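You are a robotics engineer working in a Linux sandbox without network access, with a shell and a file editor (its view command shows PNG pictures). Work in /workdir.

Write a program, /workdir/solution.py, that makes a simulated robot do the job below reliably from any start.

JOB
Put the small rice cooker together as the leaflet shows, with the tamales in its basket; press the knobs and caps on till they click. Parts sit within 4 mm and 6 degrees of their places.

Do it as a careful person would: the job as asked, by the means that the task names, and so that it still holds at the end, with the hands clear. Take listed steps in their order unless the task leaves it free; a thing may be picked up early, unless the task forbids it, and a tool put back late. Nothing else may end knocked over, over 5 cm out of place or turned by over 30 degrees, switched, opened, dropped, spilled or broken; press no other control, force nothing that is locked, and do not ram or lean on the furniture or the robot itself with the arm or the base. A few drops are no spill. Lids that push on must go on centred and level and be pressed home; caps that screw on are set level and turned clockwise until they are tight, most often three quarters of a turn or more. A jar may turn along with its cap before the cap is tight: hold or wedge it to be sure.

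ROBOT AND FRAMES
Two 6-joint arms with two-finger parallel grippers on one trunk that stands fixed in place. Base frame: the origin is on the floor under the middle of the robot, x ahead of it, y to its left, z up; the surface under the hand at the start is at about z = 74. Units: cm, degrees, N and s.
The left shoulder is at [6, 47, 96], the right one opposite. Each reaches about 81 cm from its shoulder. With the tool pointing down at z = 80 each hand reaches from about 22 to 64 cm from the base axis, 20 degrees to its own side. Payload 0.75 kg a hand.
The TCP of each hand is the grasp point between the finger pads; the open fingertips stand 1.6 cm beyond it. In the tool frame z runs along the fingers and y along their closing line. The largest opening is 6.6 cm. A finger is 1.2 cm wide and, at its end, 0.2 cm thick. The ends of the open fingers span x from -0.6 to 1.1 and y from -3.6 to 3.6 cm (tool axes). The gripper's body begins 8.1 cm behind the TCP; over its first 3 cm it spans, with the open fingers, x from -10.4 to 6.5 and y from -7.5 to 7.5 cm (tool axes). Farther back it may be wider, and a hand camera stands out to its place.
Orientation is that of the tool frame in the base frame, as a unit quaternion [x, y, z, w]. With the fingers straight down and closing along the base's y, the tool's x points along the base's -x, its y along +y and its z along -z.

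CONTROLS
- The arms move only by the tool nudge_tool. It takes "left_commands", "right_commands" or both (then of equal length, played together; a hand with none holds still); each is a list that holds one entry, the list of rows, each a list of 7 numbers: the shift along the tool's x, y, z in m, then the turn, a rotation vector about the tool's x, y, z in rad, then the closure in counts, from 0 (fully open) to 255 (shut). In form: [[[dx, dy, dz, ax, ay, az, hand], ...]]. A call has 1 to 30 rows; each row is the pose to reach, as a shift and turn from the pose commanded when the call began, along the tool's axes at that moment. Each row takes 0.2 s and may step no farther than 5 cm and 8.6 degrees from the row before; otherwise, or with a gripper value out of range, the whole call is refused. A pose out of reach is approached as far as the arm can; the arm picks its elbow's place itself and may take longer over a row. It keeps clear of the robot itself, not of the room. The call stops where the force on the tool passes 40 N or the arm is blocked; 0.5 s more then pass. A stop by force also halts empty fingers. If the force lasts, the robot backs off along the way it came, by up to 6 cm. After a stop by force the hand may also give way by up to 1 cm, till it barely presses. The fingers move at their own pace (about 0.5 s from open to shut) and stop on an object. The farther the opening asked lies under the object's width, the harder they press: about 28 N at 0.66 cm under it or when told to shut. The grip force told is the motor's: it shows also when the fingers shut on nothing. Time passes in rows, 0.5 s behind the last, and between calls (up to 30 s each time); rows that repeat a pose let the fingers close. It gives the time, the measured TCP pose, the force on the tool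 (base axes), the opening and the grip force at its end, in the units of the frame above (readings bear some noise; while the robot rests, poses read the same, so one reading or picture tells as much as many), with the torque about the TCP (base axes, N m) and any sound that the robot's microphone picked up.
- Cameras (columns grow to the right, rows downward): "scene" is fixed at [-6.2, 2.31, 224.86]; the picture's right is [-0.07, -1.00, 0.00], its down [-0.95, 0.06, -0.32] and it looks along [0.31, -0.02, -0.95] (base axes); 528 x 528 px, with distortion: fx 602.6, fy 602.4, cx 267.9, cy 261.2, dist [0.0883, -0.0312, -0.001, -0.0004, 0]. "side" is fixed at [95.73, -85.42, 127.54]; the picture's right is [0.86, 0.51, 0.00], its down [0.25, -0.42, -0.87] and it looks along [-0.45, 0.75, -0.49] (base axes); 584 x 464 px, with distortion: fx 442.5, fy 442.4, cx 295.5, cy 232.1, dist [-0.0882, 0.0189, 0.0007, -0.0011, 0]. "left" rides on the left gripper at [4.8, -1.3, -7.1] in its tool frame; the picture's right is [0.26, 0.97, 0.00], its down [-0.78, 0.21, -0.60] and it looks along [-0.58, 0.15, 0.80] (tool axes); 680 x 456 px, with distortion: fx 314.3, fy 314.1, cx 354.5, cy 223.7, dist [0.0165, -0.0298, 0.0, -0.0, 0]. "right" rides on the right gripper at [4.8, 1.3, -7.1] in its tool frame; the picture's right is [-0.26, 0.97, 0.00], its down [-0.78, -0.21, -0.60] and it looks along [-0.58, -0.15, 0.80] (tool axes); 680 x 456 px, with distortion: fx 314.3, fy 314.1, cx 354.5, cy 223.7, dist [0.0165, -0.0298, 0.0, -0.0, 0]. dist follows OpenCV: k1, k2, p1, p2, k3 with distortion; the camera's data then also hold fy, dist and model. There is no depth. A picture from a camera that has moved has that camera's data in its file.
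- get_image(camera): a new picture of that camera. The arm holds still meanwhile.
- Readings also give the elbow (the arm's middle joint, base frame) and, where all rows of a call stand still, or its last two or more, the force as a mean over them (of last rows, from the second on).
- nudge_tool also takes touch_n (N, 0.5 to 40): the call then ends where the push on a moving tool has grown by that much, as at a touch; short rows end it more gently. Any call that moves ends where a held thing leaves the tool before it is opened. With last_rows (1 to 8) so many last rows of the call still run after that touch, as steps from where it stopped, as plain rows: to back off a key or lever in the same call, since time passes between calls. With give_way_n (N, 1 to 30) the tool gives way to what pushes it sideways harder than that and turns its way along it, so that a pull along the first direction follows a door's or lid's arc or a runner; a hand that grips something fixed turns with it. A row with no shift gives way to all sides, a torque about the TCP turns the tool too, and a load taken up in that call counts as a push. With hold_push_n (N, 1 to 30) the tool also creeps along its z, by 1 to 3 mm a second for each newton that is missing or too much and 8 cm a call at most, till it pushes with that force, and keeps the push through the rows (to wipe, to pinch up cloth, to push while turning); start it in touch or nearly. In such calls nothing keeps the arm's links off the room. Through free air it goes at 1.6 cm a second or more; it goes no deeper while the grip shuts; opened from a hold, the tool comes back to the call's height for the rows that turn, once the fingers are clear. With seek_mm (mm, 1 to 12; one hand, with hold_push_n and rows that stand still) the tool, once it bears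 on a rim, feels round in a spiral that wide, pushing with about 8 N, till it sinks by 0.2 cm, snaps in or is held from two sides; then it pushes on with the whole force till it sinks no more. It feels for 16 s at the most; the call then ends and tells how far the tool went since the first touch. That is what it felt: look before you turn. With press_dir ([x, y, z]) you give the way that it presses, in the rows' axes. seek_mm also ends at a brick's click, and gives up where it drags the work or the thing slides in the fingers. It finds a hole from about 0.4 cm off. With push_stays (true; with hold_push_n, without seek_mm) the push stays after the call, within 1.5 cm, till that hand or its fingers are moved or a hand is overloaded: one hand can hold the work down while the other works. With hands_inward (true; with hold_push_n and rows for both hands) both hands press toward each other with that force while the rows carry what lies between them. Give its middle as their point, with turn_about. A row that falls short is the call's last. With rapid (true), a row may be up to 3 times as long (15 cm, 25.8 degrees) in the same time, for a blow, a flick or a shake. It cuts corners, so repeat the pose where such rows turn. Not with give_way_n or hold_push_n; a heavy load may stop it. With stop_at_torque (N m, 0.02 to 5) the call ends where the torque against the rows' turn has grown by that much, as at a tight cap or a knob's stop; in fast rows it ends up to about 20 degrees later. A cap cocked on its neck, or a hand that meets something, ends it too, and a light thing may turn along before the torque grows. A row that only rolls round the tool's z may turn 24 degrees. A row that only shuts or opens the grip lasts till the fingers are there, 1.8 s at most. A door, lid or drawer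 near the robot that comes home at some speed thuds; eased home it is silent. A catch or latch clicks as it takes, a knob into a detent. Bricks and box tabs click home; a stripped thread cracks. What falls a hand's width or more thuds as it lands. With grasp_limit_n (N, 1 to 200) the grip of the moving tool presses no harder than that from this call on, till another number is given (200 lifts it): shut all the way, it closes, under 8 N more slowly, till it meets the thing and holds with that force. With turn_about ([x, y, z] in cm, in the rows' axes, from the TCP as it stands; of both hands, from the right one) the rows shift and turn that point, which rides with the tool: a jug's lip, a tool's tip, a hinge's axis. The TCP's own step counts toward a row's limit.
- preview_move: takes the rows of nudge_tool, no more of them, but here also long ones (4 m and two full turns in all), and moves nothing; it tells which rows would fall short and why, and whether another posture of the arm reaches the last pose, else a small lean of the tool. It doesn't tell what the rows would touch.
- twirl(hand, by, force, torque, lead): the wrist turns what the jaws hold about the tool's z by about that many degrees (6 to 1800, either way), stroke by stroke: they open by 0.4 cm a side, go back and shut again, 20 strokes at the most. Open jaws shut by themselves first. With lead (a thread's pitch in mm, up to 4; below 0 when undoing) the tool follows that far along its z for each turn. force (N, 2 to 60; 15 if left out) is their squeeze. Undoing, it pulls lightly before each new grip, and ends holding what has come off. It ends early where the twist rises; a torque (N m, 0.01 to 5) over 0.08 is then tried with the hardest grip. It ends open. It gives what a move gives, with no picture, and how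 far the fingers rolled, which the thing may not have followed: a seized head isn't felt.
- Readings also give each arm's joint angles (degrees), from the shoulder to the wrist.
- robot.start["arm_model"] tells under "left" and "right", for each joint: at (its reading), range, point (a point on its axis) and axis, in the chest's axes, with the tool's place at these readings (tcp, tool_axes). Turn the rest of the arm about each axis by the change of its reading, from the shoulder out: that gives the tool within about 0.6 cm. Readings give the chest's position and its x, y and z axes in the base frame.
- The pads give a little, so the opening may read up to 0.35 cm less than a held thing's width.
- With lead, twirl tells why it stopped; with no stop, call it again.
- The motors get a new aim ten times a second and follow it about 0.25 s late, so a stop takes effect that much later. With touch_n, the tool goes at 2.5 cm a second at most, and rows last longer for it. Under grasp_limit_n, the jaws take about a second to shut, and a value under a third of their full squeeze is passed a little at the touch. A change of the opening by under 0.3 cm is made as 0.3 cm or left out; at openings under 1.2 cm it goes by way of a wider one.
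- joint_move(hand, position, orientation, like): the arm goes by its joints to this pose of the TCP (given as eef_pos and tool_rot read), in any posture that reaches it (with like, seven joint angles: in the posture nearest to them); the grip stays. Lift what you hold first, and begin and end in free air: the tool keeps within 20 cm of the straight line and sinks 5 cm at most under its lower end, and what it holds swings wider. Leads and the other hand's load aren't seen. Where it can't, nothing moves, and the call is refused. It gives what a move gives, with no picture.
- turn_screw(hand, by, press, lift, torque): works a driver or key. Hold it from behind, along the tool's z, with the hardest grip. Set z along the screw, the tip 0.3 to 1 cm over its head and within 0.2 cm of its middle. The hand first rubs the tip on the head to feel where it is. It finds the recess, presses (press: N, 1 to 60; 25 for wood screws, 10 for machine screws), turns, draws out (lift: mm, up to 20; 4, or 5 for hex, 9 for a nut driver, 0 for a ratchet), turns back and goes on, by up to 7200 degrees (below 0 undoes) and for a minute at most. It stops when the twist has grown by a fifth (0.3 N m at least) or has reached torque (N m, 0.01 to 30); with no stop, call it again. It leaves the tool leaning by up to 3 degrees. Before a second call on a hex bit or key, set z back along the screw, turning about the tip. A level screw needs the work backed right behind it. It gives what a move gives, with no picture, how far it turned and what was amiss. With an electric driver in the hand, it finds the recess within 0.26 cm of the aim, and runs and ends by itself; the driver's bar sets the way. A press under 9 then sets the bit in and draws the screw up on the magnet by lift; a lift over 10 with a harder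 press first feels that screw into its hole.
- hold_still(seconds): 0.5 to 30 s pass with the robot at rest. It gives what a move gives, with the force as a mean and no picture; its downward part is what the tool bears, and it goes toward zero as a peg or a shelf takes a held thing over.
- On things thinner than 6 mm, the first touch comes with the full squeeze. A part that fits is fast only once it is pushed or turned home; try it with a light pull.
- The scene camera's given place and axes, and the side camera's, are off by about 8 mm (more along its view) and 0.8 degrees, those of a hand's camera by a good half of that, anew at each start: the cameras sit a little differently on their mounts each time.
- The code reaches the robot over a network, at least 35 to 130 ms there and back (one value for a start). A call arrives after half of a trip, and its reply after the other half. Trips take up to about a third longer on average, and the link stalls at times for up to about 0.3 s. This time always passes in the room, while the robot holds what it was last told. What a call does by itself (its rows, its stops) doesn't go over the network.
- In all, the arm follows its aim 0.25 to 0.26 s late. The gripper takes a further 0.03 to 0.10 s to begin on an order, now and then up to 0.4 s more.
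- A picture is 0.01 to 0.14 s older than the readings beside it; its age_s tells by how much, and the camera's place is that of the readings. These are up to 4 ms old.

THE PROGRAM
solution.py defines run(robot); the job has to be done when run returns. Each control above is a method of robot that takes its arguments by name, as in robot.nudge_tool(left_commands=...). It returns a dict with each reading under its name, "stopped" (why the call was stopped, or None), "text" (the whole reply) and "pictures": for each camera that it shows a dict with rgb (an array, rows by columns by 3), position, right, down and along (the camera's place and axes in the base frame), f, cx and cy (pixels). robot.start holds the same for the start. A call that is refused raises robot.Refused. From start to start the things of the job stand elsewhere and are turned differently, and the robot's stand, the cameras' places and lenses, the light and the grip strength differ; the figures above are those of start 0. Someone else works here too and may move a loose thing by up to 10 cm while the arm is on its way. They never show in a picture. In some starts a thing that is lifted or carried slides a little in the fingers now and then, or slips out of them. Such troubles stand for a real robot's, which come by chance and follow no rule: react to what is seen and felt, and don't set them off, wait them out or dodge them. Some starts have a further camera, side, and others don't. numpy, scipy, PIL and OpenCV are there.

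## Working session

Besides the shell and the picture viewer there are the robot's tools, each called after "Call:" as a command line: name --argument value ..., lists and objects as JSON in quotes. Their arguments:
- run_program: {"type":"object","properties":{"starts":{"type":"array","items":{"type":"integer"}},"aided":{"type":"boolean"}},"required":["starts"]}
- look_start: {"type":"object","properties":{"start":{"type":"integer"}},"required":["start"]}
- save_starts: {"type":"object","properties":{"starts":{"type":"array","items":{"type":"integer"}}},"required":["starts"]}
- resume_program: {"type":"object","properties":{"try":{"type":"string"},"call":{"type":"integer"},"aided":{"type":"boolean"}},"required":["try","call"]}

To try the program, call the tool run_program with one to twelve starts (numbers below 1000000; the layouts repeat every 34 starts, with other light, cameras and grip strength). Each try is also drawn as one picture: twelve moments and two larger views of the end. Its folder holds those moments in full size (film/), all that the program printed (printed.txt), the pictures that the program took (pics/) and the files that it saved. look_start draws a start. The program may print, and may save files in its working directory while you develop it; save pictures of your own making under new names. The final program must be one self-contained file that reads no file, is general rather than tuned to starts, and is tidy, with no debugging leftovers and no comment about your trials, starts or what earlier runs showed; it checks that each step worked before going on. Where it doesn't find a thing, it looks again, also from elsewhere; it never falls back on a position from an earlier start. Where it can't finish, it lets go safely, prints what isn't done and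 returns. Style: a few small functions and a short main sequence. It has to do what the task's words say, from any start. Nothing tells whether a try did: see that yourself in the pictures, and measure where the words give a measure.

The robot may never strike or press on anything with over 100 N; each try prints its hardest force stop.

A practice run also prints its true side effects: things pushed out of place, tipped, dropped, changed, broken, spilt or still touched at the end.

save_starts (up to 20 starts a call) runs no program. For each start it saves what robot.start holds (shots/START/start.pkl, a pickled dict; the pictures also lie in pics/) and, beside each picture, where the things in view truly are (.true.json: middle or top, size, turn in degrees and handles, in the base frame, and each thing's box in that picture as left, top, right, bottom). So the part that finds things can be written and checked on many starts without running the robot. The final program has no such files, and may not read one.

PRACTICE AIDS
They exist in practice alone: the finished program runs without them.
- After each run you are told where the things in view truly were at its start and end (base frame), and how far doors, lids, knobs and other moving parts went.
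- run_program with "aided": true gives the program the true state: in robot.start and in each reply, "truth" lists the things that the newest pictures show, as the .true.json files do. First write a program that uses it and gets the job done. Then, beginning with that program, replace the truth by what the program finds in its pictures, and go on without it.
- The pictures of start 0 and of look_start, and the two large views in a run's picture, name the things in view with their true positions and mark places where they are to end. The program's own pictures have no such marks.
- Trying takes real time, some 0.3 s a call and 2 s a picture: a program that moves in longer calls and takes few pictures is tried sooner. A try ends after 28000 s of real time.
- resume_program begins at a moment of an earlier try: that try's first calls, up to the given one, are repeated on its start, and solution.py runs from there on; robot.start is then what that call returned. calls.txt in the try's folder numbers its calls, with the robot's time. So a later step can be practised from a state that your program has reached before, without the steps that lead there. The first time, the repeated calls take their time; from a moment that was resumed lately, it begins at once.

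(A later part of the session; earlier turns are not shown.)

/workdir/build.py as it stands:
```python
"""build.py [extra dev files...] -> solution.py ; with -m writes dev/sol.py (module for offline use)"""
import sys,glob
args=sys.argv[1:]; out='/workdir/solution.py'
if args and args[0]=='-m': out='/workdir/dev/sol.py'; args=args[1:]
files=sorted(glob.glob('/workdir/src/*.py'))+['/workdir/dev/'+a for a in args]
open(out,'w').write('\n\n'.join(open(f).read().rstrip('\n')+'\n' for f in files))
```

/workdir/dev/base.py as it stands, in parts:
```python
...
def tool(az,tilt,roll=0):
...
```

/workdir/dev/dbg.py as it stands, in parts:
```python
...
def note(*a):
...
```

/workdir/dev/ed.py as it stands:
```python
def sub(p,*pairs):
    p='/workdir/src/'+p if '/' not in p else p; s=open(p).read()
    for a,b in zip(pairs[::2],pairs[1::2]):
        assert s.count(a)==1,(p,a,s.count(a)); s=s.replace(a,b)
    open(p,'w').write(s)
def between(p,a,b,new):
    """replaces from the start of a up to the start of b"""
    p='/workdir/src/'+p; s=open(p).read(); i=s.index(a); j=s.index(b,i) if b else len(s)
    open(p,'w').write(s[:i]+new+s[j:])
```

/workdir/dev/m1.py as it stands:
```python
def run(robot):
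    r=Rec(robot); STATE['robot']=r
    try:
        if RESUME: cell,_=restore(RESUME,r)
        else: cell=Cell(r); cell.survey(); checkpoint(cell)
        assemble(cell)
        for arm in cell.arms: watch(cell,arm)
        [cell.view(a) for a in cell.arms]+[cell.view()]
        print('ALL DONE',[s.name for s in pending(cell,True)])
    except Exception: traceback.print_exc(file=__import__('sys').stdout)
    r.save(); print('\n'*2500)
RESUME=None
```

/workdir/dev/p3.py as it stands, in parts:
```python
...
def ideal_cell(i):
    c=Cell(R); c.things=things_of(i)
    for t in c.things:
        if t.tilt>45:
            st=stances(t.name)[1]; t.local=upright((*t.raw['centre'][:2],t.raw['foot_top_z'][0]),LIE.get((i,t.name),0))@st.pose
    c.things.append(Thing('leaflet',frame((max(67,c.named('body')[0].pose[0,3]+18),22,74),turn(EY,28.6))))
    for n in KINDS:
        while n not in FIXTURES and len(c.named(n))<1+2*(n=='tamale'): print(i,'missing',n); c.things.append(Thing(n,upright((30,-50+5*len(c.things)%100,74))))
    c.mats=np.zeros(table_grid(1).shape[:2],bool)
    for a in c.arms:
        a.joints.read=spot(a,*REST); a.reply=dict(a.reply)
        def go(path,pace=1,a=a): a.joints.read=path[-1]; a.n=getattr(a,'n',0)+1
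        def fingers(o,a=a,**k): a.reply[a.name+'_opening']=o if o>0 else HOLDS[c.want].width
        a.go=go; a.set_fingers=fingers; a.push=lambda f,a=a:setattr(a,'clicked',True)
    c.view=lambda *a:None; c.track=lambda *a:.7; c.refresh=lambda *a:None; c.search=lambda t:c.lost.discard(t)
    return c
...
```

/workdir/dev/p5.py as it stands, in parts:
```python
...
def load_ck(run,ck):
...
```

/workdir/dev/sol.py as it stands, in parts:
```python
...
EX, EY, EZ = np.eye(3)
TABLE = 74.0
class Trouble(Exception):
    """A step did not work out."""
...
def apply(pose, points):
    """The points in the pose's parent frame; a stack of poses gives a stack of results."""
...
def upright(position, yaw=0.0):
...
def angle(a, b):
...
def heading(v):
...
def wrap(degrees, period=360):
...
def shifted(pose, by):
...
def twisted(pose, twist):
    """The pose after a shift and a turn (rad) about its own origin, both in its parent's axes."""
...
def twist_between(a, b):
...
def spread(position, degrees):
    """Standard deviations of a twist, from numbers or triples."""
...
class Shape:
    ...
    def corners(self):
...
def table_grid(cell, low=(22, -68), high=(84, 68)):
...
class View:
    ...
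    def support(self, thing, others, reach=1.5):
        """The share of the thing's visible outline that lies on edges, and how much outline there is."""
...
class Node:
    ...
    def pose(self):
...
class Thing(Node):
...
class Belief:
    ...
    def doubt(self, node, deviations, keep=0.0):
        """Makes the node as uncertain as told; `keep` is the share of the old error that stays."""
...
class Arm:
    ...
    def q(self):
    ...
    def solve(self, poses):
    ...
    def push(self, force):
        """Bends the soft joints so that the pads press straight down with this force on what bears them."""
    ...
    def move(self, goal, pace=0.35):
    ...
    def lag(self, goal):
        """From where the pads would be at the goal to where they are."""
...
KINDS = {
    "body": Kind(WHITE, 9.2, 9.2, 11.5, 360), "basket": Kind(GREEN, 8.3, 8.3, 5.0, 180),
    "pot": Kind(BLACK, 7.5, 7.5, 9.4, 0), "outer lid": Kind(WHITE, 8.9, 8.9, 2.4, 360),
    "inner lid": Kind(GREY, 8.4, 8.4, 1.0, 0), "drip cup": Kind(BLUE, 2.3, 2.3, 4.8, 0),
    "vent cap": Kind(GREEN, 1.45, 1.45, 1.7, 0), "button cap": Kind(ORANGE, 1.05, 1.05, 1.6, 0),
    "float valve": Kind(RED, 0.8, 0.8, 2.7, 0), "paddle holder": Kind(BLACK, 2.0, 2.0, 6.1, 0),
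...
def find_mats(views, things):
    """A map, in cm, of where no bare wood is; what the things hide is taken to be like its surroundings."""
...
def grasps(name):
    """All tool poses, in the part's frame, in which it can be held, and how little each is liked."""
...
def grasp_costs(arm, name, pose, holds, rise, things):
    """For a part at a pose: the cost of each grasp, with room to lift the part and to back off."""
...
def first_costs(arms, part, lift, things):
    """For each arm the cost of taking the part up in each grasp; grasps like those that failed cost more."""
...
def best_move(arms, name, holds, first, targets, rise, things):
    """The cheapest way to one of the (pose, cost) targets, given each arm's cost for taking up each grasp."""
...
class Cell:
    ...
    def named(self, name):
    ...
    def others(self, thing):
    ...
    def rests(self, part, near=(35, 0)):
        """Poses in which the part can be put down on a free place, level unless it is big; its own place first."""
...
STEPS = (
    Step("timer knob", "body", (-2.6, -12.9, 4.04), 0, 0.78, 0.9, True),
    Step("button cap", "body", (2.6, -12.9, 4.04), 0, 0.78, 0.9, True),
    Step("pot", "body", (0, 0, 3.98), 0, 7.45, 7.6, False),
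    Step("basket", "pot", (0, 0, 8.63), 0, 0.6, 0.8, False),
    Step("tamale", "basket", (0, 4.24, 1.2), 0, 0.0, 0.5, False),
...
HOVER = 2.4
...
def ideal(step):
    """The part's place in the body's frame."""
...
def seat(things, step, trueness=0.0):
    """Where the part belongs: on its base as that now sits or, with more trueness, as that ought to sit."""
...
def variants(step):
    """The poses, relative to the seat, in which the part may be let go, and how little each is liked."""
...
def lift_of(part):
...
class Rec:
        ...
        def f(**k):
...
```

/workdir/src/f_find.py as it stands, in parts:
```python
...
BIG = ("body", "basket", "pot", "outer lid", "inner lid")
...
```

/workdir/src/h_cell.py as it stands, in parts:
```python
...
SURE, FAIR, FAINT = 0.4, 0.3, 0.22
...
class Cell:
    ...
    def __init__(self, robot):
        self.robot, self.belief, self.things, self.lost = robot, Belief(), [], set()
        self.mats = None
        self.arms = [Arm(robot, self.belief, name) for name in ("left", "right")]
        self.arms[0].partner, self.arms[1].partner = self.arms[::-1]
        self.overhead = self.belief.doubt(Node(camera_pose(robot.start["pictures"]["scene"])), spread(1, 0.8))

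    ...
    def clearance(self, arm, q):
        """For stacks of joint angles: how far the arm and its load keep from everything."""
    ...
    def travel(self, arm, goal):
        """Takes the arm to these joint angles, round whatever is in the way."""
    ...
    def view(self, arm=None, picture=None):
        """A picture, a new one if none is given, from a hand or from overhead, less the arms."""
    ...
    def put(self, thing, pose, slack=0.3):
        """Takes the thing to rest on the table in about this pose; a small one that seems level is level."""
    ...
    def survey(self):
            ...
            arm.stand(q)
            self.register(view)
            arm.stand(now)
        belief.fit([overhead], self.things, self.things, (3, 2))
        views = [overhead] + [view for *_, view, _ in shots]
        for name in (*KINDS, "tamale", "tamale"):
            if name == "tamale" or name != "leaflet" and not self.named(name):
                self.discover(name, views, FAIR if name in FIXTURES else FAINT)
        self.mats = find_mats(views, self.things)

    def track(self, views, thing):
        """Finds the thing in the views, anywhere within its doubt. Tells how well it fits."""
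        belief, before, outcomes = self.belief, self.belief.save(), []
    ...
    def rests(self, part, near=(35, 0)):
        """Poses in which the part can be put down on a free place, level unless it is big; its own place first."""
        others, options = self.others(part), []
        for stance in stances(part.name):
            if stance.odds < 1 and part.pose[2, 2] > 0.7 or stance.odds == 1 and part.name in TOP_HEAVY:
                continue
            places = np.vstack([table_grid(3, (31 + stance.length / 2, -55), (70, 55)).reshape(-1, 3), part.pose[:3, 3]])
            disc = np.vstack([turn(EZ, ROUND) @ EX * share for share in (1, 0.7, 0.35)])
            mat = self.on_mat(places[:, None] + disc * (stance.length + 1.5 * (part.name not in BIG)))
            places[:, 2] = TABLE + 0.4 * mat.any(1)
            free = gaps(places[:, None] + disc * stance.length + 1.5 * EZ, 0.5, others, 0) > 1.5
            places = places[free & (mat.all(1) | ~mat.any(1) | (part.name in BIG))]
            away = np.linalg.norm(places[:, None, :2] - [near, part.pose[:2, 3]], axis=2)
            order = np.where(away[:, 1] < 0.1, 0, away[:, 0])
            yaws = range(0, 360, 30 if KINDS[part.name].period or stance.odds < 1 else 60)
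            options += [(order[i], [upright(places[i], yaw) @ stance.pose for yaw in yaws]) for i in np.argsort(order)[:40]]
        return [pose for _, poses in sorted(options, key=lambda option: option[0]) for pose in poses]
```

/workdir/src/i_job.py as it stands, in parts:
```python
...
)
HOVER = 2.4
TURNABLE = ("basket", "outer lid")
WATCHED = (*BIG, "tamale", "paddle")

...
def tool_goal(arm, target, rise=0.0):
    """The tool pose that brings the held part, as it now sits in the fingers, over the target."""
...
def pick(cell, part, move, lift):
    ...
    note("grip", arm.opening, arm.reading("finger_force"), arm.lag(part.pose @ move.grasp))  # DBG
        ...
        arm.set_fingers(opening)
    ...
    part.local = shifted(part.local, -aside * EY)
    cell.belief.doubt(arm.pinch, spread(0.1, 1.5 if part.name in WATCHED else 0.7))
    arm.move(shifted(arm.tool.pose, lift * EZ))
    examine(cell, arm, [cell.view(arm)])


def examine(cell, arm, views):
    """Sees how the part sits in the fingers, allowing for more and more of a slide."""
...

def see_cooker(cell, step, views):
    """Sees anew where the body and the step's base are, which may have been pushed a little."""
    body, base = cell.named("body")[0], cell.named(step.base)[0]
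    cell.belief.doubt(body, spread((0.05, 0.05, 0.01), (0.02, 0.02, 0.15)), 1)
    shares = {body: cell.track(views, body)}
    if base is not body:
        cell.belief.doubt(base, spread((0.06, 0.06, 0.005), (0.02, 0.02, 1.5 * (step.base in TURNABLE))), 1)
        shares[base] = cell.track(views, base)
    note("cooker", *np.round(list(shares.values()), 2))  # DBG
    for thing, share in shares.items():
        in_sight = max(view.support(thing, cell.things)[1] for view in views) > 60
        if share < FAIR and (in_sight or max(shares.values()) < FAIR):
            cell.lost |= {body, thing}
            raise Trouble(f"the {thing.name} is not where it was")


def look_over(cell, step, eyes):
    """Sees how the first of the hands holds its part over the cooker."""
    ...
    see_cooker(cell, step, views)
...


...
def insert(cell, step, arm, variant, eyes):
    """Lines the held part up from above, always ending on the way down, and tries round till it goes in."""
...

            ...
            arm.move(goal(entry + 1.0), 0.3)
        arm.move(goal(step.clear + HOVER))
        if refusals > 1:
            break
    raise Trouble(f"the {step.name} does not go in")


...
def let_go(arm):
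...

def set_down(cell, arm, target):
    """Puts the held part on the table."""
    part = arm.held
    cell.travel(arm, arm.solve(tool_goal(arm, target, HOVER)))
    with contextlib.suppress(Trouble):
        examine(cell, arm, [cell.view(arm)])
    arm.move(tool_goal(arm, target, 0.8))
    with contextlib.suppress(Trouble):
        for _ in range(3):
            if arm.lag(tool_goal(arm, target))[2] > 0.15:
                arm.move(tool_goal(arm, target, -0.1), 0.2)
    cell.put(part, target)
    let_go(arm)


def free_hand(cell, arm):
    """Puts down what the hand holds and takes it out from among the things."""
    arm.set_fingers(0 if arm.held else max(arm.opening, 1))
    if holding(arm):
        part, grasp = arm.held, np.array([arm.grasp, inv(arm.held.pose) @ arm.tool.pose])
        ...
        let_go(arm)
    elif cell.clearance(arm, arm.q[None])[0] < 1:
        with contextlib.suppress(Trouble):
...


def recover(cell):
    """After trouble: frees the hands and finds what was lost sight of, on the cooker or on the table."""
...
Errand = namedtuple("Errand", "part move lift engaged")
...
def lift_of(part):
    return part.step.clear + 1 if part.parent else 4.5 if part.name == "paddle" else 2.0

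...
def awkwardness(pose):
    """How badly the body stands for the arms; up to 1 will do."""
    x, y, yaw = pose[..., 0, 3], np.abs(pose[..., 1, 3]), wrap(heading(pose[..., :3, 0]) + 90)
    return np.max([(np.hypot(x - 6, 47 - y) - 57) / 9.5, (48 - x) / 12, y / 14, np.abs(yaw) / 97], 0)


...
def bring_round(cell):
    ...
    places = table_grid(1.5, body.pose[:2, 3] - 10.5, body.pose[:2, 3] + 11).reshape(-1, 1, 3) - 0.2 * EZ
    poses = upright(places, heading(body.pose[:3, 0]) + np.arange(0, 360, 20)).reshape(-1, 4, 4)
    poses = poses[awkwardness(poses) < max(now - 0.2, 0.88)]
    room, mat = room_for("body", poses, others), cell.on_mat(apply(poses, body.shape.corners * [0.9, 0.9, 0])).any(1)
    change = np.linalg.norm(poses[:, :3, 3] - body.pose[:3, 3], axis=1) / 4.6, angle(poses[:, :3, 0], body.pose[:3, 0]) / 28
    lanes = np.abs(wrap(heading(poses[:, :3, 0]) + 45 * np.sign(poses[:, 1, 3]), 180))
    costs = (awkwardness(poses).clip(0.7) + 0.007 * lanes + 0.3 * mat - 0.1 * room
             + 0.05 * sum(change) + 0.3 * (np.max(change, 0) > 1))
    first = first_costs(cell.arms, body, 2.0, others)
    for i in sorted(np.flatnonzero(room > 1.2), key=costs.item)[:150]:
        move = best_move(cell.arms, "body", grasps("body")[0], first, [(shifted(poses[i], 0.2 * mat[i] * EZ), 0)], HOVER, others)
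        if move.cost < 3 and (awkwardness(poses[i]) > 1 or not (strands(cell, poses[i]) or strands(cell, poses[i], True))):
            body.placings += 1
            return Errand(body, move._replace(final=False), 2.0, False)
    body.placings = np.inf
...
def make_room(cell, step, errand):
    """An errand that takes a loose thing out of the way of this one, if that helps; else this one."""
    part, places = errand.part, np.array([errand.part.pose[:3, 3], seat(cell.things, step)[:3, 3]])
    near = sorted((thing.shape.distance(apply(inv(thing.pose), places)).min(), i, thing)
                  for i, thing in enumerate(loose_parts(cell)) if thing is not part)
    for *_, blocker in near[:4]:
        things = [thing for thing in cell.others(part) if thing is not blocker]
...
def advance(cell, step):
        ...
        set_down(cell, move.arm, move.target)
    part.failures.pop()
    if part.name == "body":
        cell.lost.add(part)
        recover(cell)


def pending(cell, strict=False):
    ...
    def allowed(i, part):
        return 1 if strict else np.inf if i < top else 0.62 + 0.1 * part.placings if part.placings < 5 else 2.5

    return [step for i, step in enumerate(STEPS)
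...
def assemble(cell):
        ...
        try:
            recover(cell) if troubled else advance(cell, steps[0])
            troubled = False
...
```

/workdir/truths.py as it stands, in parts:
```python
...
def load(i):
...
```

```bash
cd /workdir; python build.py -m rec.py dbg.py; cd dev; cat r1.py r2.py r4.py; for ck in 147 172 275 297 318 351; do echo ck $ck; python r1.py 015_start25 $ck | grep -E "body|pot|basket|left|right"; done
```

```text
"""state at a checkpoint vs truth: r1.py run ck"""
from p5 import *
c,log=load_ck(sys.argv[1],sys.argv[2]); k=int(sys.argv[2])
T={}
for n,kk,o,t in log[:k+1]:
    now={}
    for x in o.get('truth') or []: now.setdefault(x['name'],[]).append(x)
    T.update(now)
tt=truth_things([x for v in T.values() for x in v if NAMES.get(x['name'],x['name']) in SHAPES])
sd=np.sqrt(np.diag(c.belief.cov))
for t in c.things:
    m=[x for x in tt if x.name==t.name]
    if m:
        x=min(m,key=lambda x:np.linalg.norm(x.pose[:3,3]-t.pose[:3,3])); s=sd[c.belief.slots[t]]
        print(t.name.ljust(14),t.pose[:3,3].round(1),(t.pose[:3,3]-x.pose[:3,3]).round(2),'tilt',np.degrees(t.pose[:2,2]).round(1),x.tilt,'yaw',wrap(heading(t.pose[:3,0])-heading(x.pose[:3,0]),180).round(1),s[:3].round(2),np.degrees(s[3:]).round(2))
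for a in c.arms:
    print(a.name,'offs',a.joints.offsets,'base',twist_between(a.shoulder,a.base.local)*[1,1,1,57,57,57],'tool',twist_between(np.eye(4),a.tool.local)*[1,1,1,57,57,57],'cam',a.camera.local[:3,3])
"""replays from a checkpoint with the logged replies: r2.py run ck ; hooks can be set"""
from p5 import *
def replay(run,ck,until=10**9,hook=None):
    log=load_log('/workdir/runs/%s/log.pkl'%run); r=Replay(log); r.i=int(ck); r.log=log[:r.i+1]; sol.STATE['robot']=r
    c=restore('/workdir/runs/%s/ck_%s.pkl'%(run,ck),r)[0]; sol.STATE['base']=0; sol.checkpoint=lambda *a:None
    return c,r,log
def truth_at(log,k):
    T={}
    for n,kk,o,t in log[:k+1]:
        now={}
        for x in o.get('truth') or []: now.setdefault(x['name'],[]).append(x)
        T.update(now)
    return truth_things([x for v in T.values() for x in v if NAMES.get(x['name'],x['name']) in SHAPES])
"""true residual of the arm model from free camera fits on the true things: r4.py run ck from to"""
from r2 import *
run,ck,a0,a1=sys.argv[1],int(sys.argv[2]),int(sys.argv[3]),int(sys.argv[4])
c,r,log=replay(run,ck); P=pictures(log)
for i,h,qs,last,pic,tr in P:
    if a0<=i<=a1:
        T=[t for t in truth_at(log,i) if t.tilt==0]; big=[t for t in T if t.name in BIG]
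        for a in c.arms: a.reply=last; a.joints.read=qs[a.name]; a.tool.local=np.eye(4)
        a=c.arms[h=='right']; c.things=T; v=c.view(a,pic); cam=Node(v.camera.pose); v.camera=cam; p0=cam.pose; best=(0,p0)
        for k in range(5):
            bb=Belief(); cam.local=p0; bb.random=np.random.default_rng(k); bb.doubt(cam,spread(.4,.7)); bb.fit([v],big,T,(6,4,2.5,2),bb.grope([v],big,T))
            S=np.array([v.support(t,T) for t in big]); s=S[:,0]@S[:,1]/S[:,1].sum()
            if s>best[0]: best=(s,cam.pose)
        w=twist_between(p0,best[1]); tcp=a.tool.pose[:3,3]; d=apply(best[1]@inv(p0),tcp)-tcp
        print(i,h[0],round(best[0],2),'q',qs[h].round(1),'at tcp',d,np.degrees(w[3:]),'F',last[h+'_contact_force'],last[h+'_opening'])
ck 147
body           [51.1 -2.6 73.8] [ 0.64  0.62 -0.19] tilt [-0.2 -0.1] 0 yaw 0.7 [0.1  0.11 0.06] [0.11 0.15 0.19]
basket         [50.9 -2.6 86.4] [ 0.55  0.5  -0.21] tilt [-0.2 -0.1] 0 yaw 0.4 [0.08 0.07 0.02] [0.14 0.13 0.83]
pot            [50.9 -2.5 77.8] [ 0.64  0.58 -0.21] tilt [-0.2 -0.1] 0 yaw 89.7 [0.08 0.07 0.02] [0.13 0.13 0.06]
left offs [ 0.87 -0.19 -0.64 -1.66 -0.28 -3.17] base [-0.21  0.41 -0.28  0.    0.14  0.  ] tool [-0.04  0.01 -0.   -0.06  0.07 -0.12] cam [ 4.34 -0.66 -5.92]
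right offs [ 1.24  0.16 -0.23 -2.34 -1.62  1.39] base [ 0.35  0.28 -0.24 -0.1  -0.07  0.  ] tool [-0.02  0.    0.   -0.06  0.03  0.06] cam [ 5.38  1.96 -7.68]
ck 172
body           [51.1 -2.6 73.8] [ 0.63  0.62 -0.17] tilt [-0.3 -0.1] 0 yaw 0.7 [0.11 0.12 0.06] [0.11 0.15 0.22]
basket         [50.8 -2.5 86.4] [ 0.66  0.59 -0.16] tilt [-0.2 -0.1] 0 yaw 0.6 [0.08 0.07 0.02] [0.12 0.12 0.42]
pot            [50.9 -2.5 77.8] [ 0.72  0.61 -0.18] tilt [-0.2 -0.1] 0 yaw 89.7 [0.07 0.06 0.02] [0.12 0.11 0.06]
left offs [ 0.86 -0.18 -0.49 -1.66 -0.47 -3.13] base [-0.2   0.46 -0.2   0.01  0.16  0.  ] tool [ 0.03  0.06  0.05 -0.11 -0.07  0.03] cam [ 4.35 -0.66 -5.93]
right offs [ 1.22  0.18 -0.25 -2.34 -1.6   1.39] base [ 0.33  0.32 -0.25 -0.11 -0.09  0.  ] tool [ 0.01  0.03 -0.01 -0.1   0.04  0.01] cam [ 5.38  1.96 -7.68]
ck 275
body           [51.2 -2.6 73.8] [ 0.7   0.62 -0.17] tilt [-0.3 -0.1] 0 yaw 0.7 [0.1  0.1  0.06] [0.11 0.15 0.21]
basket         [51.1 -2.7 86.4] [ 0.63  0.5  -0.16] tilt [ 0.  -0.1] 0 yaw 0.1 [0.08 0.05 0.02] [0.12 0.12 0.39]
pot            [50.9 -2.5 77.8] [ 0.62  0.67 -0.18] tilt [-0.1 -0.1] 0 yaw 89.7 [0.06 0.04 0.02] [0.1  0.1  0.06]
left offs [ 0.87 -0.17 -0.57 -1.66 -0.43 -3.11] base [-0.21  0.44 -0.19  0.02  0.22  0.  ] tool [ 0.    0.02  0.05  0.03 -0.02 -0.  ] cam [ 4.34 -0.66 -5.92]
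right offs [ 1.21  0.2  -0.25 -2.34 -1.59  1.4 ] base [ 0.36  0.31 -0.24 -0.11 -0.09  0.  ] tool [ 0.   -0.02 -0.03 -0.08 -0.12 -0.04] cam [ 5.39  1.96 -7.67]
ck 297
body           [51.2 -2.7 73.8] [ 0.73  0.6  -0.17] tilt [-0.4 -0.1] 0 yaw 0.7 [0.1  0.11 0.06] [0.12 0.16 0.26]
basket         [51.2 -2.7 86.4] [ 0.67  0.48 -0.17] tilt [-0.  -0.1] 0 yaw 0.1 [0.07 0.05 0.02] [0.12 0.12 0.38]
pot            [51.  -2.5 77.8] [ 0.65  0.65 -0.19] tilt [-0.2 -0.1] 0 yaw 89.8 [0.06 0.04 0.02] [0.1  0.1  0.06]
left offs [ 0.91 -0.16 -0.57 -1.66 -0.43 -3.11] base [-0.23  0.39 -0.19  0.02  0.21  0.  ] tool [ 0.    0.    0.01  0.   -0.    0.01] cam [ 4.34 -0.66 -5.92]
right offs [ 1.27  0.18 -0.26 -2.33 -1.58  1.42] base [ 0.42  0.24 -0.25 -0.11 -0.09  0.  ] tool [-0.   -0.    0.01  0.    0.12 -0.05] cam [ 5.38  1.95 -7.67]
ck 318
body           [51.2 -2.6 73.8] [ 0.71  0.61 -0.17] tilt [-0.3 -0. ] 0 yaw 0.8 [0.09 0.09 0.05] [0.11 0.15 0.18]
basket         [51.1 -2.7 86.4] [ 0.71  0.49 -0.17] tilt [ 0.  -0.1] 0 yaw 0.9 [0.09 0.07 0.02] [0.13 0.13 0.54]
pot            [50.9 -2.5 77.8] [ 0.41  0.69 -0.19] tilt [-0.1 -0.1] 0 yaw -89.2 [0.09 0.07 0.02] [0.1  0.1  0.06]
left offs [ 0.91 -0.16 -0.57 -1.66 -0.43 -3.11] base [-0.22  0.41 -0.18  0.01  0.23  0.  ] tool [-0.02  0.01  0.05  0.07  0.07  0.04] cam [ 4.34 -0.66 -5.92]
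right offs [ 1.27  0.19 -0.26 -2.34 -1.57  1.43] base [ 0.43  0.26 -0.24 -0.11 -0.09  0.  ] tool [-0.01  0.02 -0.   -0.05  0.01 -0.09] cam [ 5.38  1.95 -7.67]
ck 351
body           [51.2 -2.6 73.9] [ 0.67  0.6  -0.14] tilt [-0.4 -0. ] 0 yaw 0.8 [0.09 0.1  0.06] [0.11 0.15 0.18]
basket         [51.  -2.7 86.5] [ 0.62  0.52 -0.14] tilt [ 0.1 -0.1] 0 yaw 2.3 [0.08 0.06 0.02] [0.12 0.12 1.9 ]
pot            [50.9 -2.5 77.8] [ 0.36  0.69 -0.17] tilt [-0.1 -0.1] 0 yaw -89.2 [0.08 0.05 0.02] [0.1  0.09 0.06]
left offs [ 0.91 -0.16 -0.58 -1.66 -0.43 -3.11] base [-0.23  0.39 -0.18  0.02  0.22  0.  ] tool [-0.03 -0.04  0.02 -0.05  0.02 -0.01] cam [ 4.34 -0.66 -5.92]
right offs [ 1.27  0.15 -0.25 -2.34 -1.57  1.43] base [ 0.43  0.26 -0.25 -0.12 -0.08  0.  ] tool [ 0.    0.02  0.08 -0.11 -0.03  0.08] cam [ 5.38  1.95 -7.67]
```

```bash
cd /workdir/dev; ls ../runs/015_start7/ck*; cat > p13.py <<'E'
from p5 import *
c,log=load_ck('015_start7',81); s=STEPS[1]; p=c.named(s.name)[0]; G,dis=grasps(p.name); things=c.others(p)
print([(t.name,t.pose[:2,3].round().tolist()) for t in c.things])
first=first_costs(c.arms,p,lift_of(p),things); print([ (np.isfinite(f).sum(),f.min()) for f in first])
T=[(seat(c.things,s)@v,x) for v,x in variants(s)]
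last=[dis+np.min([x+grasp_costs(a,p.name,t,G,s.clear+HOVER,things) for t,x in T],0) for a in c.arms]
print([ (np.isfinite(f).sum(),f.min()) for f in last])
R_=c.rests(p); print(len(R_))
for r in R_[::6]:
    print(r[:3,3].round(1),heading(r[:3,0]).round(),best_move(c.arms,p.name,G,last,[(r,0)],2,things).cost,best_move(c.arms,p.name,G,first,[(r,0)],2,things).cost)
cv2.imwrite('/workdir/v/a.png',cv2.resize(np.uint8(c.mats.T[::-1,::-1]*255),None,fx=5,fy=5,interpolation=0))
E
python p13.py
```

```text
../runs/015_start7/ck_100.pkl
../runs/015_start7/ck_106.pkl
../runs/015_start7/ck_112.pkl
../runs/015_start7/ck_118.pkl
../runs/015_start7/ck_124.pkl
../runs/015_start7/ck_130.pkl
../runs/015_start7/ck_136.pkl
../runs/015_start7/ck_37.pkl
../runs/015_start7/ck_58.pkl
../runs/015_start7/ck_81.pkl
../runs/015_start7/ck_88.pkl
../runs/015_start7/ck_94.pkl
[('leaflet', [72.0, 26.0]), ('body', [43.0, -2.0]), ('basket', [56.0, -27.0]), ('pot', [56.0, 22.0]), ('outer lid', [40.0, 35.0]), ('inner lid', [39.0, -49.0]), ('drip cup', [30.0, -29.0]), ('vent cap', [61.0, -7.0]), ('button cap', [39.0, 52.0]), ('float valve', [63.0, 1.0]), ('paddle holder', [30.0, 4.0]), ('lid knob', [60.0, 51.0]), ('paddle', [70.0, -23.0]), ('timer knob', [37.0, -14.0]), ('tamale', [44.0, 18.0]), ('paddle socket', [60.0, -45.0]), ('valve socket', [32.0, -44.0]), ('tamale', [38.0, 18.0]), ('tamale', [31.0, 17.0])]
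[(np.int64(369), np.float64(0.0)), (np.int64(0), np.float64(inf))]
[(np.int64(0), np.float64(inf)), (np.int64(1008), np.float64(0.0))]
240
[39.4 52.3 74. ] 0.0 inf 0.0
[31.5 -7.  74. ] 0.0 1.4024906841214577 inf
[34.5  8.  74. ] 0.0 inf 1.0516213173563995
[ 31.5 -10.   74. ] 0.0 2.1281798635597147 inf
[52.5  8.  74. ] 0.0 inf inf
[ 49.5 -13.   74. ] 0.0 0.35190979864177285 inf
[ 52.5 -10.   74. ] 0.0 inf inf
[55.5 -1.  74. ] 0.0 inf inf
[55.5  2.  74. ] 0.0 inf inf
[55.5 -4.  74. ] 0.0 inf inf
[55.5  5.  74. ] 0.0 inf inf
[55.5 -7.  74. ] 0.0 inf inf
[ 52.5 -13.   74. ] 0.0 inf inf
[ 34.5 -22.   74.4] 0.0 0.0 inf
[55.5  8.  74. ] 0.0 inf inf
[ 37.5 -22.   74.4] 0.0 0.0 inf
[ 40.5 -22.   74.4] 0.0 0.0 inf
[ 55.5 -10.   74. ] 0.0 inf inf
[55.5 11.  74. ] 0.0 inf 1.5675239196809365
[58.5 -1.  74. ] 0.0 inf inf
[ 43.5 -22.   74.4] 0.0 0.0 inf
[58.5  2.  74. ] 0.0 inf inf
[58.5  5.  74. ] 0.0 inf inf
[ 55.5 -13.   74. ] 0.0 1.0664505734923229 inf
[58.5  8.  74. ] 0.0 inf inf
[ 34.5 -25.   74.4] 0.0 0.020534291178990326 inf
[ 37.5 -25.   74.4] 0.0 0.0 inf
[ 40.5 -25.   74.4] 0.0 0.0 inf
[ 43.5 -25.   74.4] 0.0 0.0 inf
[ 58.5 -13.   74. ] 0.0 0.006599407078756848 inf
[61.5  5.  74. ] 0.0 inf inf
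[61.5  8.  74. ] 0.0 inf inf
[ 34.5 -28.   74.4] 0.0 0.02040816326530612 inf
[ 37.5 -28.   74.4] 0.0 0.0 inf
[ 40.5 -28.   74.4] 0.0 0.0 inf
[ 43.5 -28.   74.4] 0.0 0.0 inf
[ 61.5 -13.   74. ] 0.0 0.0058591130966489085 inf
[64.5 -4.  74. ] 0.0 1.9522549251569998 inf
[64.5  5.  74. ] 0.0 inf inf
[64.5  8.  74. ] 0.0 inf inf
```

View /workdir/runs/015_start7/film.png

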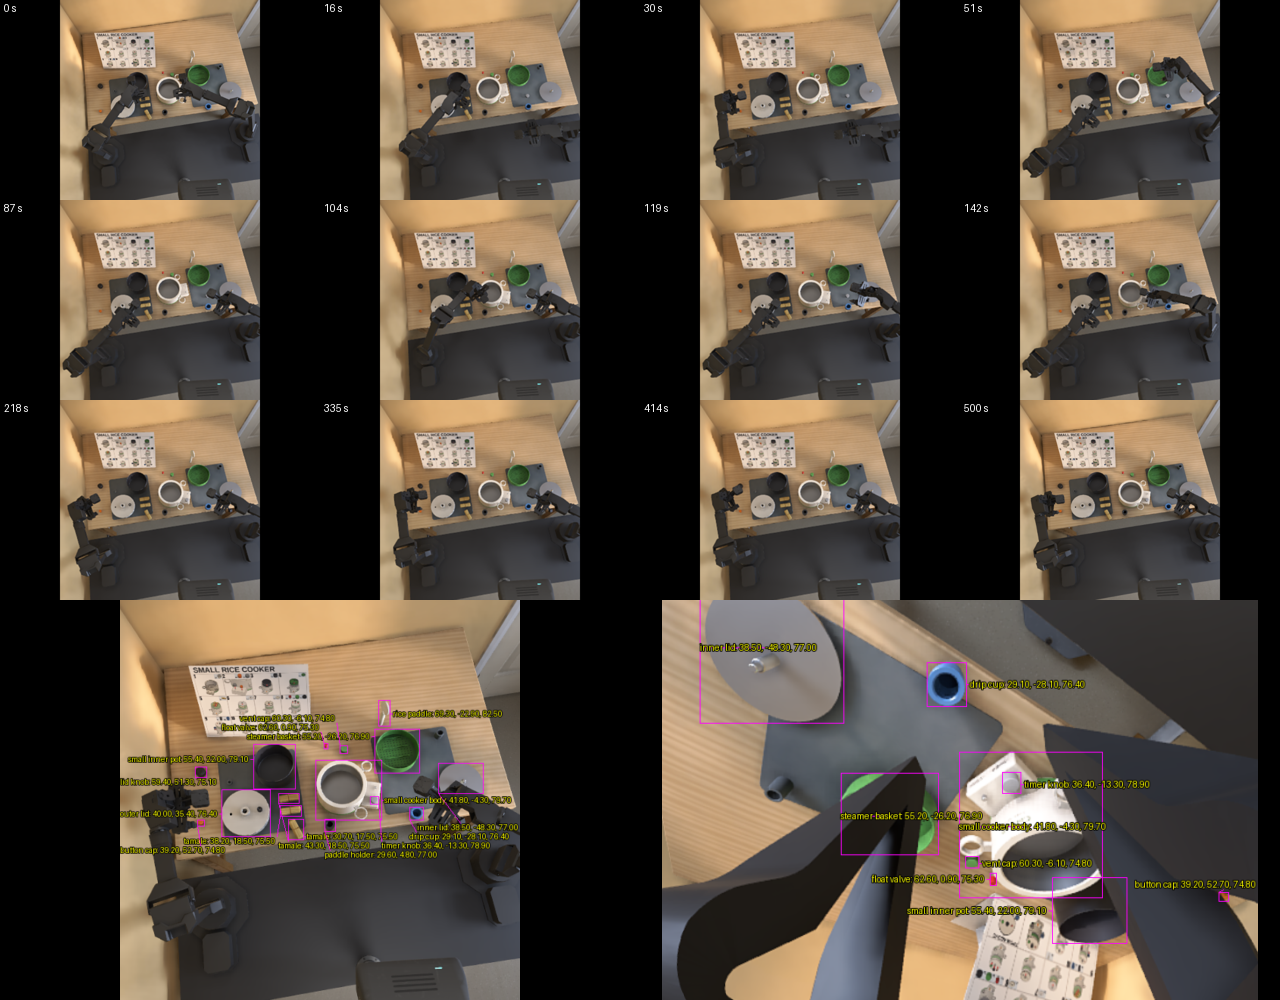

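```bash
cd /workdir/dev; export OMP_NUM_THREADS=1; cat > p14.py <<'E'
from p3 import *
c=ideal_cell(0)
def costs(pose):
    things=[Thing('body',pose)]; out=[]
    for s in STEPS:
        goal=pose@ideal(s); G,dis=grasps(s.name); V=variants(s)
        if not KINDS[s.name].period: V=V[:1]
        if s.name=='tamale': V=[v for v in V if v[0][0,0]>0]
        out.append([min((x+dis+grasp_costs(a,s.name,goal@v,G,s.clear+HOVER,things)).min() for v,x in V) for a in c.arms])
        things.append(Thing(s.name,goal))
    return np.array(out)
for x in map(int,sys.argv[1:]):
  for y in (0,4,8):
    s=''
    for yaw in (-135,-110,-90,-70,-45,-20):
        C=costs(upright((x,y,74),yaw)); one=''.join(('L' if C[i,1]>4 else '')+('R' if C[i,0]>4 else '') or '.' for i in (0,1,2,3,7,8,9,10,11,12,13,14))
        s+=' %d: %.1f %s |'%(yaw,C[4:7].min(1).max(),one)
    print(x,y,s,flush=True)
E
(python p14.py 40 44 48 > o1 & python p14.py 52 56 > o2; wait); cat o1 o2
```

```text
40 0  -135: 1.9 ..........L. | -110: 2.0 ..........L. | -90: 2.0 ............ | -70: 2.0 .........R.. | -45: 1.9 .........R.R | -20: 2.0 .R.......R.R |
40 4  -135: 1.9 ..........L. | -110: 1.9 ..........L. | -90: 1.9 ............ | -70: 1.9 ............ | -45: 1.9 .........R.. | -20: 1.9 .........R.R |
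40 8  -135: 1.8 L.........L. | -110: 1.8 ..........L. | -90: 1.8 ..........L. | -70: 1.8 ............ | -45: 1.8 .........R.. | -20: 1.8 .........R.R |
44 0  -135: 2.0 ..........L. | -110: 2.0 ..........L. | -90: 2.1 ............ | -70: 2.0 .........R.. | -45: 2.0 .........R.R | -20: 2.0 RR.......R.R |
44 4  -135: 2.2 ..........L. | -110: 2.0 ..........L. | -90: 2.0 ............ | -70: 1.9 ............ | -45: 1.9 .........R.R | -20: 1.9 .R.......R.R |
44 8  -135: 1.9 L.........L. | -110: 1.9 ..........L. | -90: 1.9 ..........L. | -70: 1.9 ............ | -45: 1.9 .........R.. | -20: 1.9 .........R.R |
48 0  -135: 2.1 ..........L. | -110: 2.2 ..........L. | -90: 2.4 ............ | -70: 2.2 .........R.. | -45: 2.1 .........R.R | -20: 2.2 RR.......R.R |
48 4  -135: 2.4 ..........L. | -110: 2.4 ..........L. | -90: 2.1 ............ | -70: 2.0 ............ | -45: 2.0 .........R.R | -20: 2.0 .R.......R.R |
48 8  -135: 3.0 LL....L...L. | -110: 2.1 ..........L. | -90: 2.0 ..........L. | -70: 1.9 ............ | -45: 1.9 .........R.. | -20: 1.9 .........R.R |
52 0  -135: 2.3 ..........L. | -110: 2.5 ..........L. | -90: 3.2 ............ | -70: 2.5 .........R.. | -45: 2.3 .........R.R | -20: 2.5 RR.......R.R |
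52 4  -135: 2.8 L.........L. | -110: 3.1 ..........L. | -90: 2.5 ..........L. | -70: 2.2 ............ | -45: 2.1 .........R.R | -20: 2.2 RR.......R.R |
52 8  -135: 3.4 LL....L...L. | -110: 3.0 ......L...L. | -90: 2.2 ......L...L. | -70: 2.0 ............ | -45: 2.0 .........R.. | -20: 2.0 .........R.R |
56 0  -135: 2.8 ..........L. | -110: 3.2 ..........L. | -90: 4.5 ............ | -70: 3.2 .........R.. | -45: 2.8 .........R.R | -20: 3.1 RR.......R.R |
56 4  -135: 3.4 L.....L...L. | -110: 3.7 ......L...L. | -90: 3.5 ..........L. | -70: 2.7 .........R.. | -45: 2.4 .........R.R | -20: 2.5 RR.......R.R |
56 8  -135: 4.5 LL....L...L. | -110: 7.0 ......L...L. | -90: 2.9 ......L...L. | -70: 2.3 ............ | -45: 2.2 .........R.R | -20: 2.2 .R.......R.R |
```

```bash
cd /workdir; python - <<'E'
import sys; sys.path.insert(0,'dev')
from ed import *
sub('i_job.py',
'''    x, y, yaw = pose[..., 0, 3], np.abs(pose[..., 1, 3]), wrap(heading(pose[..., :3, 0]) + 90)
    return np.max([(np.hypot(x - 6, 47 - y) - 57) / 9.5, (48 - x) / 12, y / 14, np.abs(yaw) / 97], 0)
''','''    x, y = pose[..., 0, 3], pose[..., 1, 3]
    askew = wrap(heading(pose[..., :3, 0]) + 90 - 2 * y)
    return np.max([(np.hypot(x - 6, 47 - np.abs(y)) - 57) / 9.5, (48 - x) / 12, np.abs(y) / 14, np.abs(askew) / 60], 0)
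''',
'''    change = np.linalg.norm(poses[:, :3, 3] - body.pose[:3, 3], axis=1) / 4.6, angle(poses[:, :3, 0], body.pose[:3, 0]) / 28
    lanes = np.abs(wrap(heading(poses[:, :3, 0]) + 45 * np.sign(poses[:, 1, 3]), 180))
    costs = (awkwardness(poses).clip(0.7) + 0.007 * lanes + 0.3 * mat - 0.1 * room
             + 0.05 * sum(change) + 0.3 * (np.max(change, 0) > 1))
    first = first_costs(cell.arms, body, 2.0, others)
''','''    costs = awkwardness(poses) + 0.3 * mat - 0.1 * room + 0.02 * np.linalg.norm(poses[:, :3, 3] - body.pose[:3, 3], axis=1)
    first = first_costs(cell.arms, body, lift_of(body), others)
''',
'np.arange(0, 360, 20)).reshape','np.arange(0, 360, 15)).reshape',
'''[(shifted(poses[i], 0.2 * mat[i] * EZ), 0)], HOVER, others)''','''[(shifted(poses[i], 0.2 * mat[i] * EZ), 0)], 5, others)''',
'''return Errand(body, move._replace(final=False), 2.0, False)''','''return Errand(body, move._replace(final=False), lift_of(body), False)''',
'''4.5 if part.name == "paddle" else 2.0''','''4.5 if part.name in ("paddle", "body") else 2.0''',
'''    arm.move(shifted(arm.tool.pose, lift * EZ))
    examine(cell, arm, [cell.view(arm)])
''','''    lifted = shifted(arm.tool.pose, lift * EZ)
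    if part.name == "body":
        arm.push(-BODY_WEIGHT)
    for _ in range(3):
        arm.move(lifted)
        if arm.lag(lifted)[2] > -0.8:
            break
    examine(cell, arm, [cell.view(arm)])
''',
'HOVER = 2.4\n','HOVER = 2.4\nBODY_WEIGHT = 8.0\n',
'''    cell.belief.doubt(arm.pinch, spread(0.1, 1.5 if part.name in WATCHED else 0.7))''',
'''    cell.belief.doubt(arm.pinch, spread(0.1, 4 if part.name == "body" else 1.5 if part.name in WATCHED else 0.7))''',
'''        arm.move(goal(step.clear + HOVER))
        if refusals''','''        arm.move(goal(step.clear + HOVER))
        cell.belief.doubt(arm.pinch, spread(0.03, (0.3, 3, 0.3)), 1)
        if refusals''',
'''    elif cell.clearance(arm, arm.q[None])[0] < 1:''','''    elif cell.clearance(arm, arm.q[None])[0] < 1:''',
'''    part.failures.pop()
    if part.name == "body":
        cell.lost.add(part)
        recover(cell)
''','''    part.failures.pop()
''',
'recover(cell) if troubled else','recover(cell) if troubled or cell.lost else',
'''        return 1 if strict else np.inf if i < top else 0.62 + 0.1 * part.placings if part.placings < 5 else 2.5
''','''        if strict or i < top:
            return 1 if strict else np.inf
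        laden = any(other.parent is part for other in cell.things)
        return 2.5 if part.placings > 4 else 1.3 if laden else 0.62 + 0.1 * part.placings
''',
'''np.array([errand.part.pose[:3, 3], seat(cell.things, step)[:3, 3]])''','''np.array([errand.part.pose[:3, 3], seat(cell.things, step)[:3, 3], (32, 0, TABLE)])''',
'near[:4]','near[:6]',
)
between('i_job.py','def see_cooker(','def look_over(','''def see_cooker(cell, step, views):
    """Sees anew where the body, the step's base and the lid are, as far as they show; they may have been pushed a little."""
    for thing in cell.things:
        if thing.name == "body" or thing.parent and thing.name in (step.base, "outer lid") and thing.step is not step:
            amount = max(view.support(thing, cell.things)[1] for view in views)
            if amount > (40 if step.name in BIG else 6):
                yaw = 0.15 if thing.name == "body" else 1.5 * (thing.name in TURNABLE)
                cell.belief.doubt(thing, spread((0.055, 0.055, 0.007), (0.02, 0.02, yaw)), 1)
                share = cell.track(views, thing)
                note("cooker", thing.name, round(share, 2), round(amount))  # DBG
                if share < FAIR and amount > 60:
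                    cell.lost |= {thing, *cell.named("body")}
                    raise Trouble(f"the {thing.name} is not where it was")


''')
between('i_job.py','def set_down(','def free_hand(','''def set_down(cell, arm, target):
    """Puts the held part on the table."""
    part = arm.held
    cell.travel(arm, arm.solve(tool_goal(arm, target, 4.5 if part.name == "body" else HOVER)))
    with contextlib.suppress(Trouble):
        examine(cell, arm, [cell.view(arm)])
    with contextlib.suppress(Trouble):
        arm.move(tool_goal(arm, target, 0.8))
        for _ in range(3):
            if arm.lag(tool_goal(arm, target))[2] > 0.15:
                arm.move(tool_goal(arm, target, -0.1), 0.2)
        if part.name == "body":
            arm.push(0)
    cell.put(part, twisted(target, twist_between(target, part.pose) * [1, 1, 0, 0, 0, 1]))
    cell.lost |= {part} & set(cell.named("body"))
    let_go(arm)


''')
sub('h_cell.py','''table_grid(3, (31 + stance.length / 2, -55), (70, 55))''','''table_grid(2.5, (26 + stance.length / 2, -55), (70, 55))''',
'''places = places[free & (mat.all(1) | ~mat.any(1) | (part.name in BIG))]''',
'''places = places[free & (~mat.any(1) | (places[:, 0] > 31 + stance.length / 2) & (mat.all(1) | (part.name in BIG)))]''',
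'np.argsort(order)[:40]','np.argsort(order)[:50]')
E
grep -n "def find_mats" -A8 src/f_find.py; python build.py -m rec.py dbg.py; cd dev; export OMP_NUM_THREADS=1; cat > v9.py <<'E'
from p5 import *
ims=[]
for r in ('015_start7','015_start4','015_start6','015_start14','015_start20','015_start25'):
    c,log=load_ck(r,37); m=cv2.cvtColor(cv2.resize(np.uint8(c.mats*120),None,fx=4,fy=4,interpolation=0),cv2.COLOR_GRAY2BGR)
    for t in c.things: cv2.circle(m,np.int32((t.pose[:2,3]-(21.5,-68.5))*4),int(4*min(KINDS[t.name].length,9)),(0,255,255),1)
    ims.append(m.transpose(1,0,2)[::-1,::-1])
cv2.imwrite('/workdir/v/a.png',np.vstack([np.hstack(ims[:2]),np.hstack(ims[2:4]),np.hstack(ims[4:])]))
E
python v9.py
```

```text
185:def find_mats(views, things):
186-    """A map, in cm, of where no bare wood is; what the things hide is taken to be like its surroundings."""
187-    masks = [view.without([apply(t.pose, hull) for t in things for hull in t.shape.hulls()], 2) for view in views]
188-    maps = colour_maps(views, masks, "table", table_grid(1), [0])
189-    maps /= maps[..., 1:] + 0.005
190-    maps = cv2.GaussianBlur(maps, (0, 0), 0.7) + 0.05 * cv2.GaussianBlur(maps, (0, 0), 5)
191-    return maps[..., 0] < 0.35 * maps[..., 1]
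```

View /workdir/v/a.png

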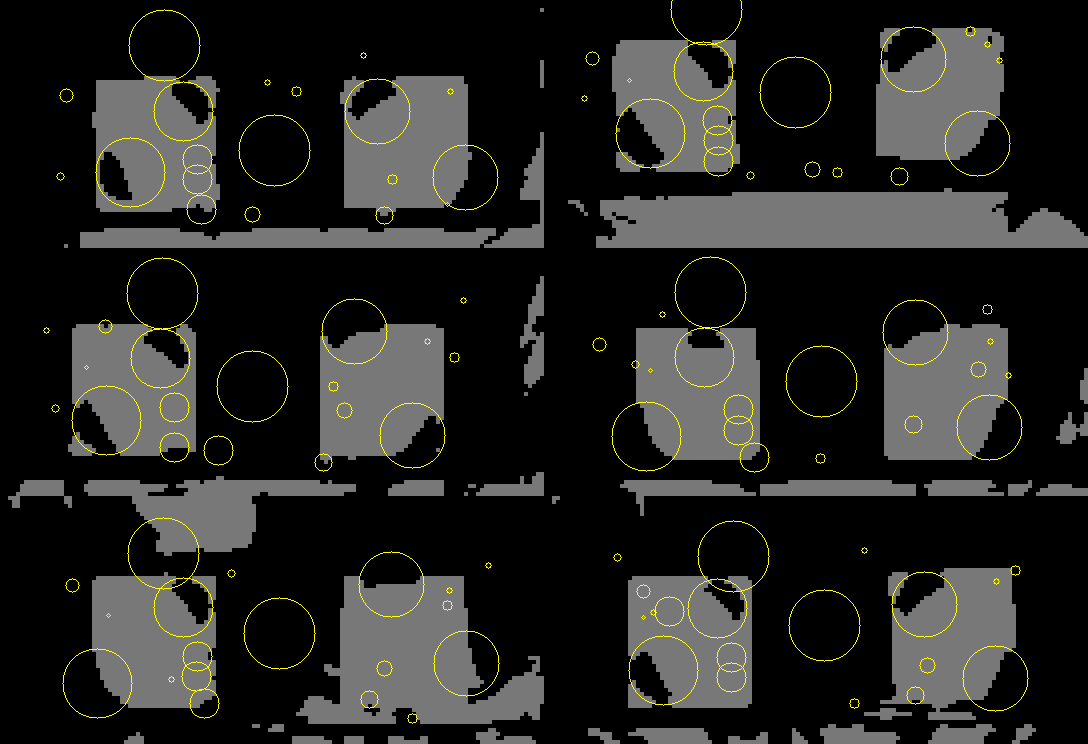

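```bash
cd /workdir; python - <<'E'
import sys; sys.path.insert(0,'dev')
from ed import *
sub('h_cell.py','''table_grid(2.5, (26 + stance.length / 2, -55), (70, 55))''','''table_grid(2.5, self.bounds[0] + margin, self.bounds[1] - margin)''',
'''            places = np.vstack([''','''            margin = min(stance.length, 6) + 0.3
            places = np.vstack([''',
'''places = places[free & (~mat.any(1) | (places[:, 0] > 31 + stance.length / 2) & (mat.all(1) | (part.name in BIG)))]''',
'''places = places[free & (mat.all(1) | ~mat.any(1) | (part.name in BIG))]''',
'''        self.mats = find_mats(views, self.things)
''','''        self.mats = find_mats(views, self.things)
        taken = np.vstack([apply(thing.pose, thing.shape.corners)[:, :2] for thing in self.things])
        self.bounds = np.array([taken.min(0), taken.max(0)]).clip((24, -58), (72, 58))
''',
'self.mats = None','self.mats = self.bounds = None')
sub('i_job.py','''    poses = poses[awkwardness(poses) < max(now - 0.2, 0.88)]
''','''    on_table = apply(poses, body.shape.corners)[..., 0].min(1) > cell.bounds[0, 0] - 3
    poses = poses[on_table & (awkwardness(poses) < max(now - 0.2, 0.88))]
''','(32, 0, TABLE)','(cell.bounds[0, 0] + 4, 0, TABLE)')
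sub('dev/p3.py',"    c.mats=np.zeros","    taken=np.vstack([apply(t.pose,t.shape.corners)[:,:2] for t in c.things]); c.bounds=np.array([taken.min(0),taken.max(0)]).clip((24,-58),(72,58))\n    c.mats=np.zeros")
E
python build.py -m rec.py dbg.py; cd dev; export OMP_NUM_THREADS=1; (timeout 570 python p3.py 6 4 12 13 28 2 > o1 2>&1 &  timeout 570 python p3.py 17 7 16 22 10 > o2 2>&1; wait); cat o1 o2; python - <<'E'
import sys; sys.path.insert(0,'/workdir')
import os; os.chdir('/workdir')
from truths import load
for i in range(34):
    T=load(i); print(i,[(t['name'][:9],t['centre'][:2]) for t in T if 'mat' in t['name'] or 'socket' in t['name']][:4], min(t['centre'][0]-min(t['size'][:2])/2 for t in T if 'mat' not in t['name']))
E
```

```text
6 [48.  4.] boy:L2.3>(48,4,-57) 22s
4 [56.  9.] boy:L0.0>(55,8,-105) tae:L5.1 oud:L0.1>(50,40,0) tae:L6.1 drp:R2.0>(39,0,0) 43s
12 [50.  5.] boy:L0.0>(50,5,-104) drp:R2.0>(34,-1,0) 35s
13 [47.  4.] boy:L0.0>(47,4,-90) 21s
28 [49. -2.] boy:R0.0>(49,-2,-63) (the right arm has no clear way) 42s
2 [42.  6.] boy:L0.0>(42,6,-73) 20s
17 [46.  3.] boy:L0.4>(46,3,-73) 25s
7 [41. -8.] boy:R0.0>(40,-8,-73) 65s
16 [54.  7.] boy:L0.0>(53,7,-54) 18s
22 [46. -2.] boy:R0.0>(45,-2,-85) 21s
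10 [47.  4.] boy:L0.0>(46,3,-97) 21s
0 [] 26.650000000000002
1 [] 27.1
2 [] 23.299999999999997
3 [] 34.6
4 [] 36.5
5 [] 26.7
6 [] 27.0
7 [] 26.8
8 [] 28.7
9 [] 27.35
10 [] 27.1
11 [] 27.3
12 [] 31.9
13 [] 31.6
14 [] 27.849999999999998
15 [] 27.1
16 [] 29.650000000000002
17 [] 27.599999999999998
18 [] 26.95
19 [] 28.3
20 [] 26.65
21 [] 28.599999999999998
22 [] 32.400000000000006
23 [] 26.75
24 [] 32.8
25 [] 28.4
26 [] 26.0
27 [] 33.5
28 [] 26.95
29 [] 28.2
30 [] 27.4
31 [] 26.9
32 [] 27.0
33 [] 26.6
```

```bash
cd /workdir; python - <<'E'
import sys; sys.path.insert(0,'dev')
from ed import *
sub('h_cell.py','''        taken = np.vstack([apply(thing.pose, thing.shape.corners)[:, :2] for thing in self.things])
''','''        taken = np.vstack([apply(thing.pose, thing.shape.corners[thing.shape.corners[:, 2] < 1])[:, :2] for thing in self.things])
''')
sub('i_job.py','+ 90 - 2 * y)','+ 90 - 2 * y - 8 * np.sign(y))')
E
python build.py -m rec.py dbg.py; cd dev; export OMP_NUM_THREADS=1; (timeout 570 python p3.py 4 28 > o1 2>&1 &  timeout 570 python p3.py 7 12 > o2 2>&1; wait); cat o1 o2; cd ..; python build.py rec.py dbg.py m1.py
```

```text
4 [56.  9.] boy:L0.0>(55,8,-31) vep:R2.3>(38,-5,180) 19s
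28 [49.  4.] boy:L0.0>(49,3,-48) 25s
7 [41. -8.] boy:R0.0>(40,-8,-104) 57s
12 [52.  5.] boy:L0.0>(51,5,-104) drp:R2.0>(34,-1,0) 27s
```

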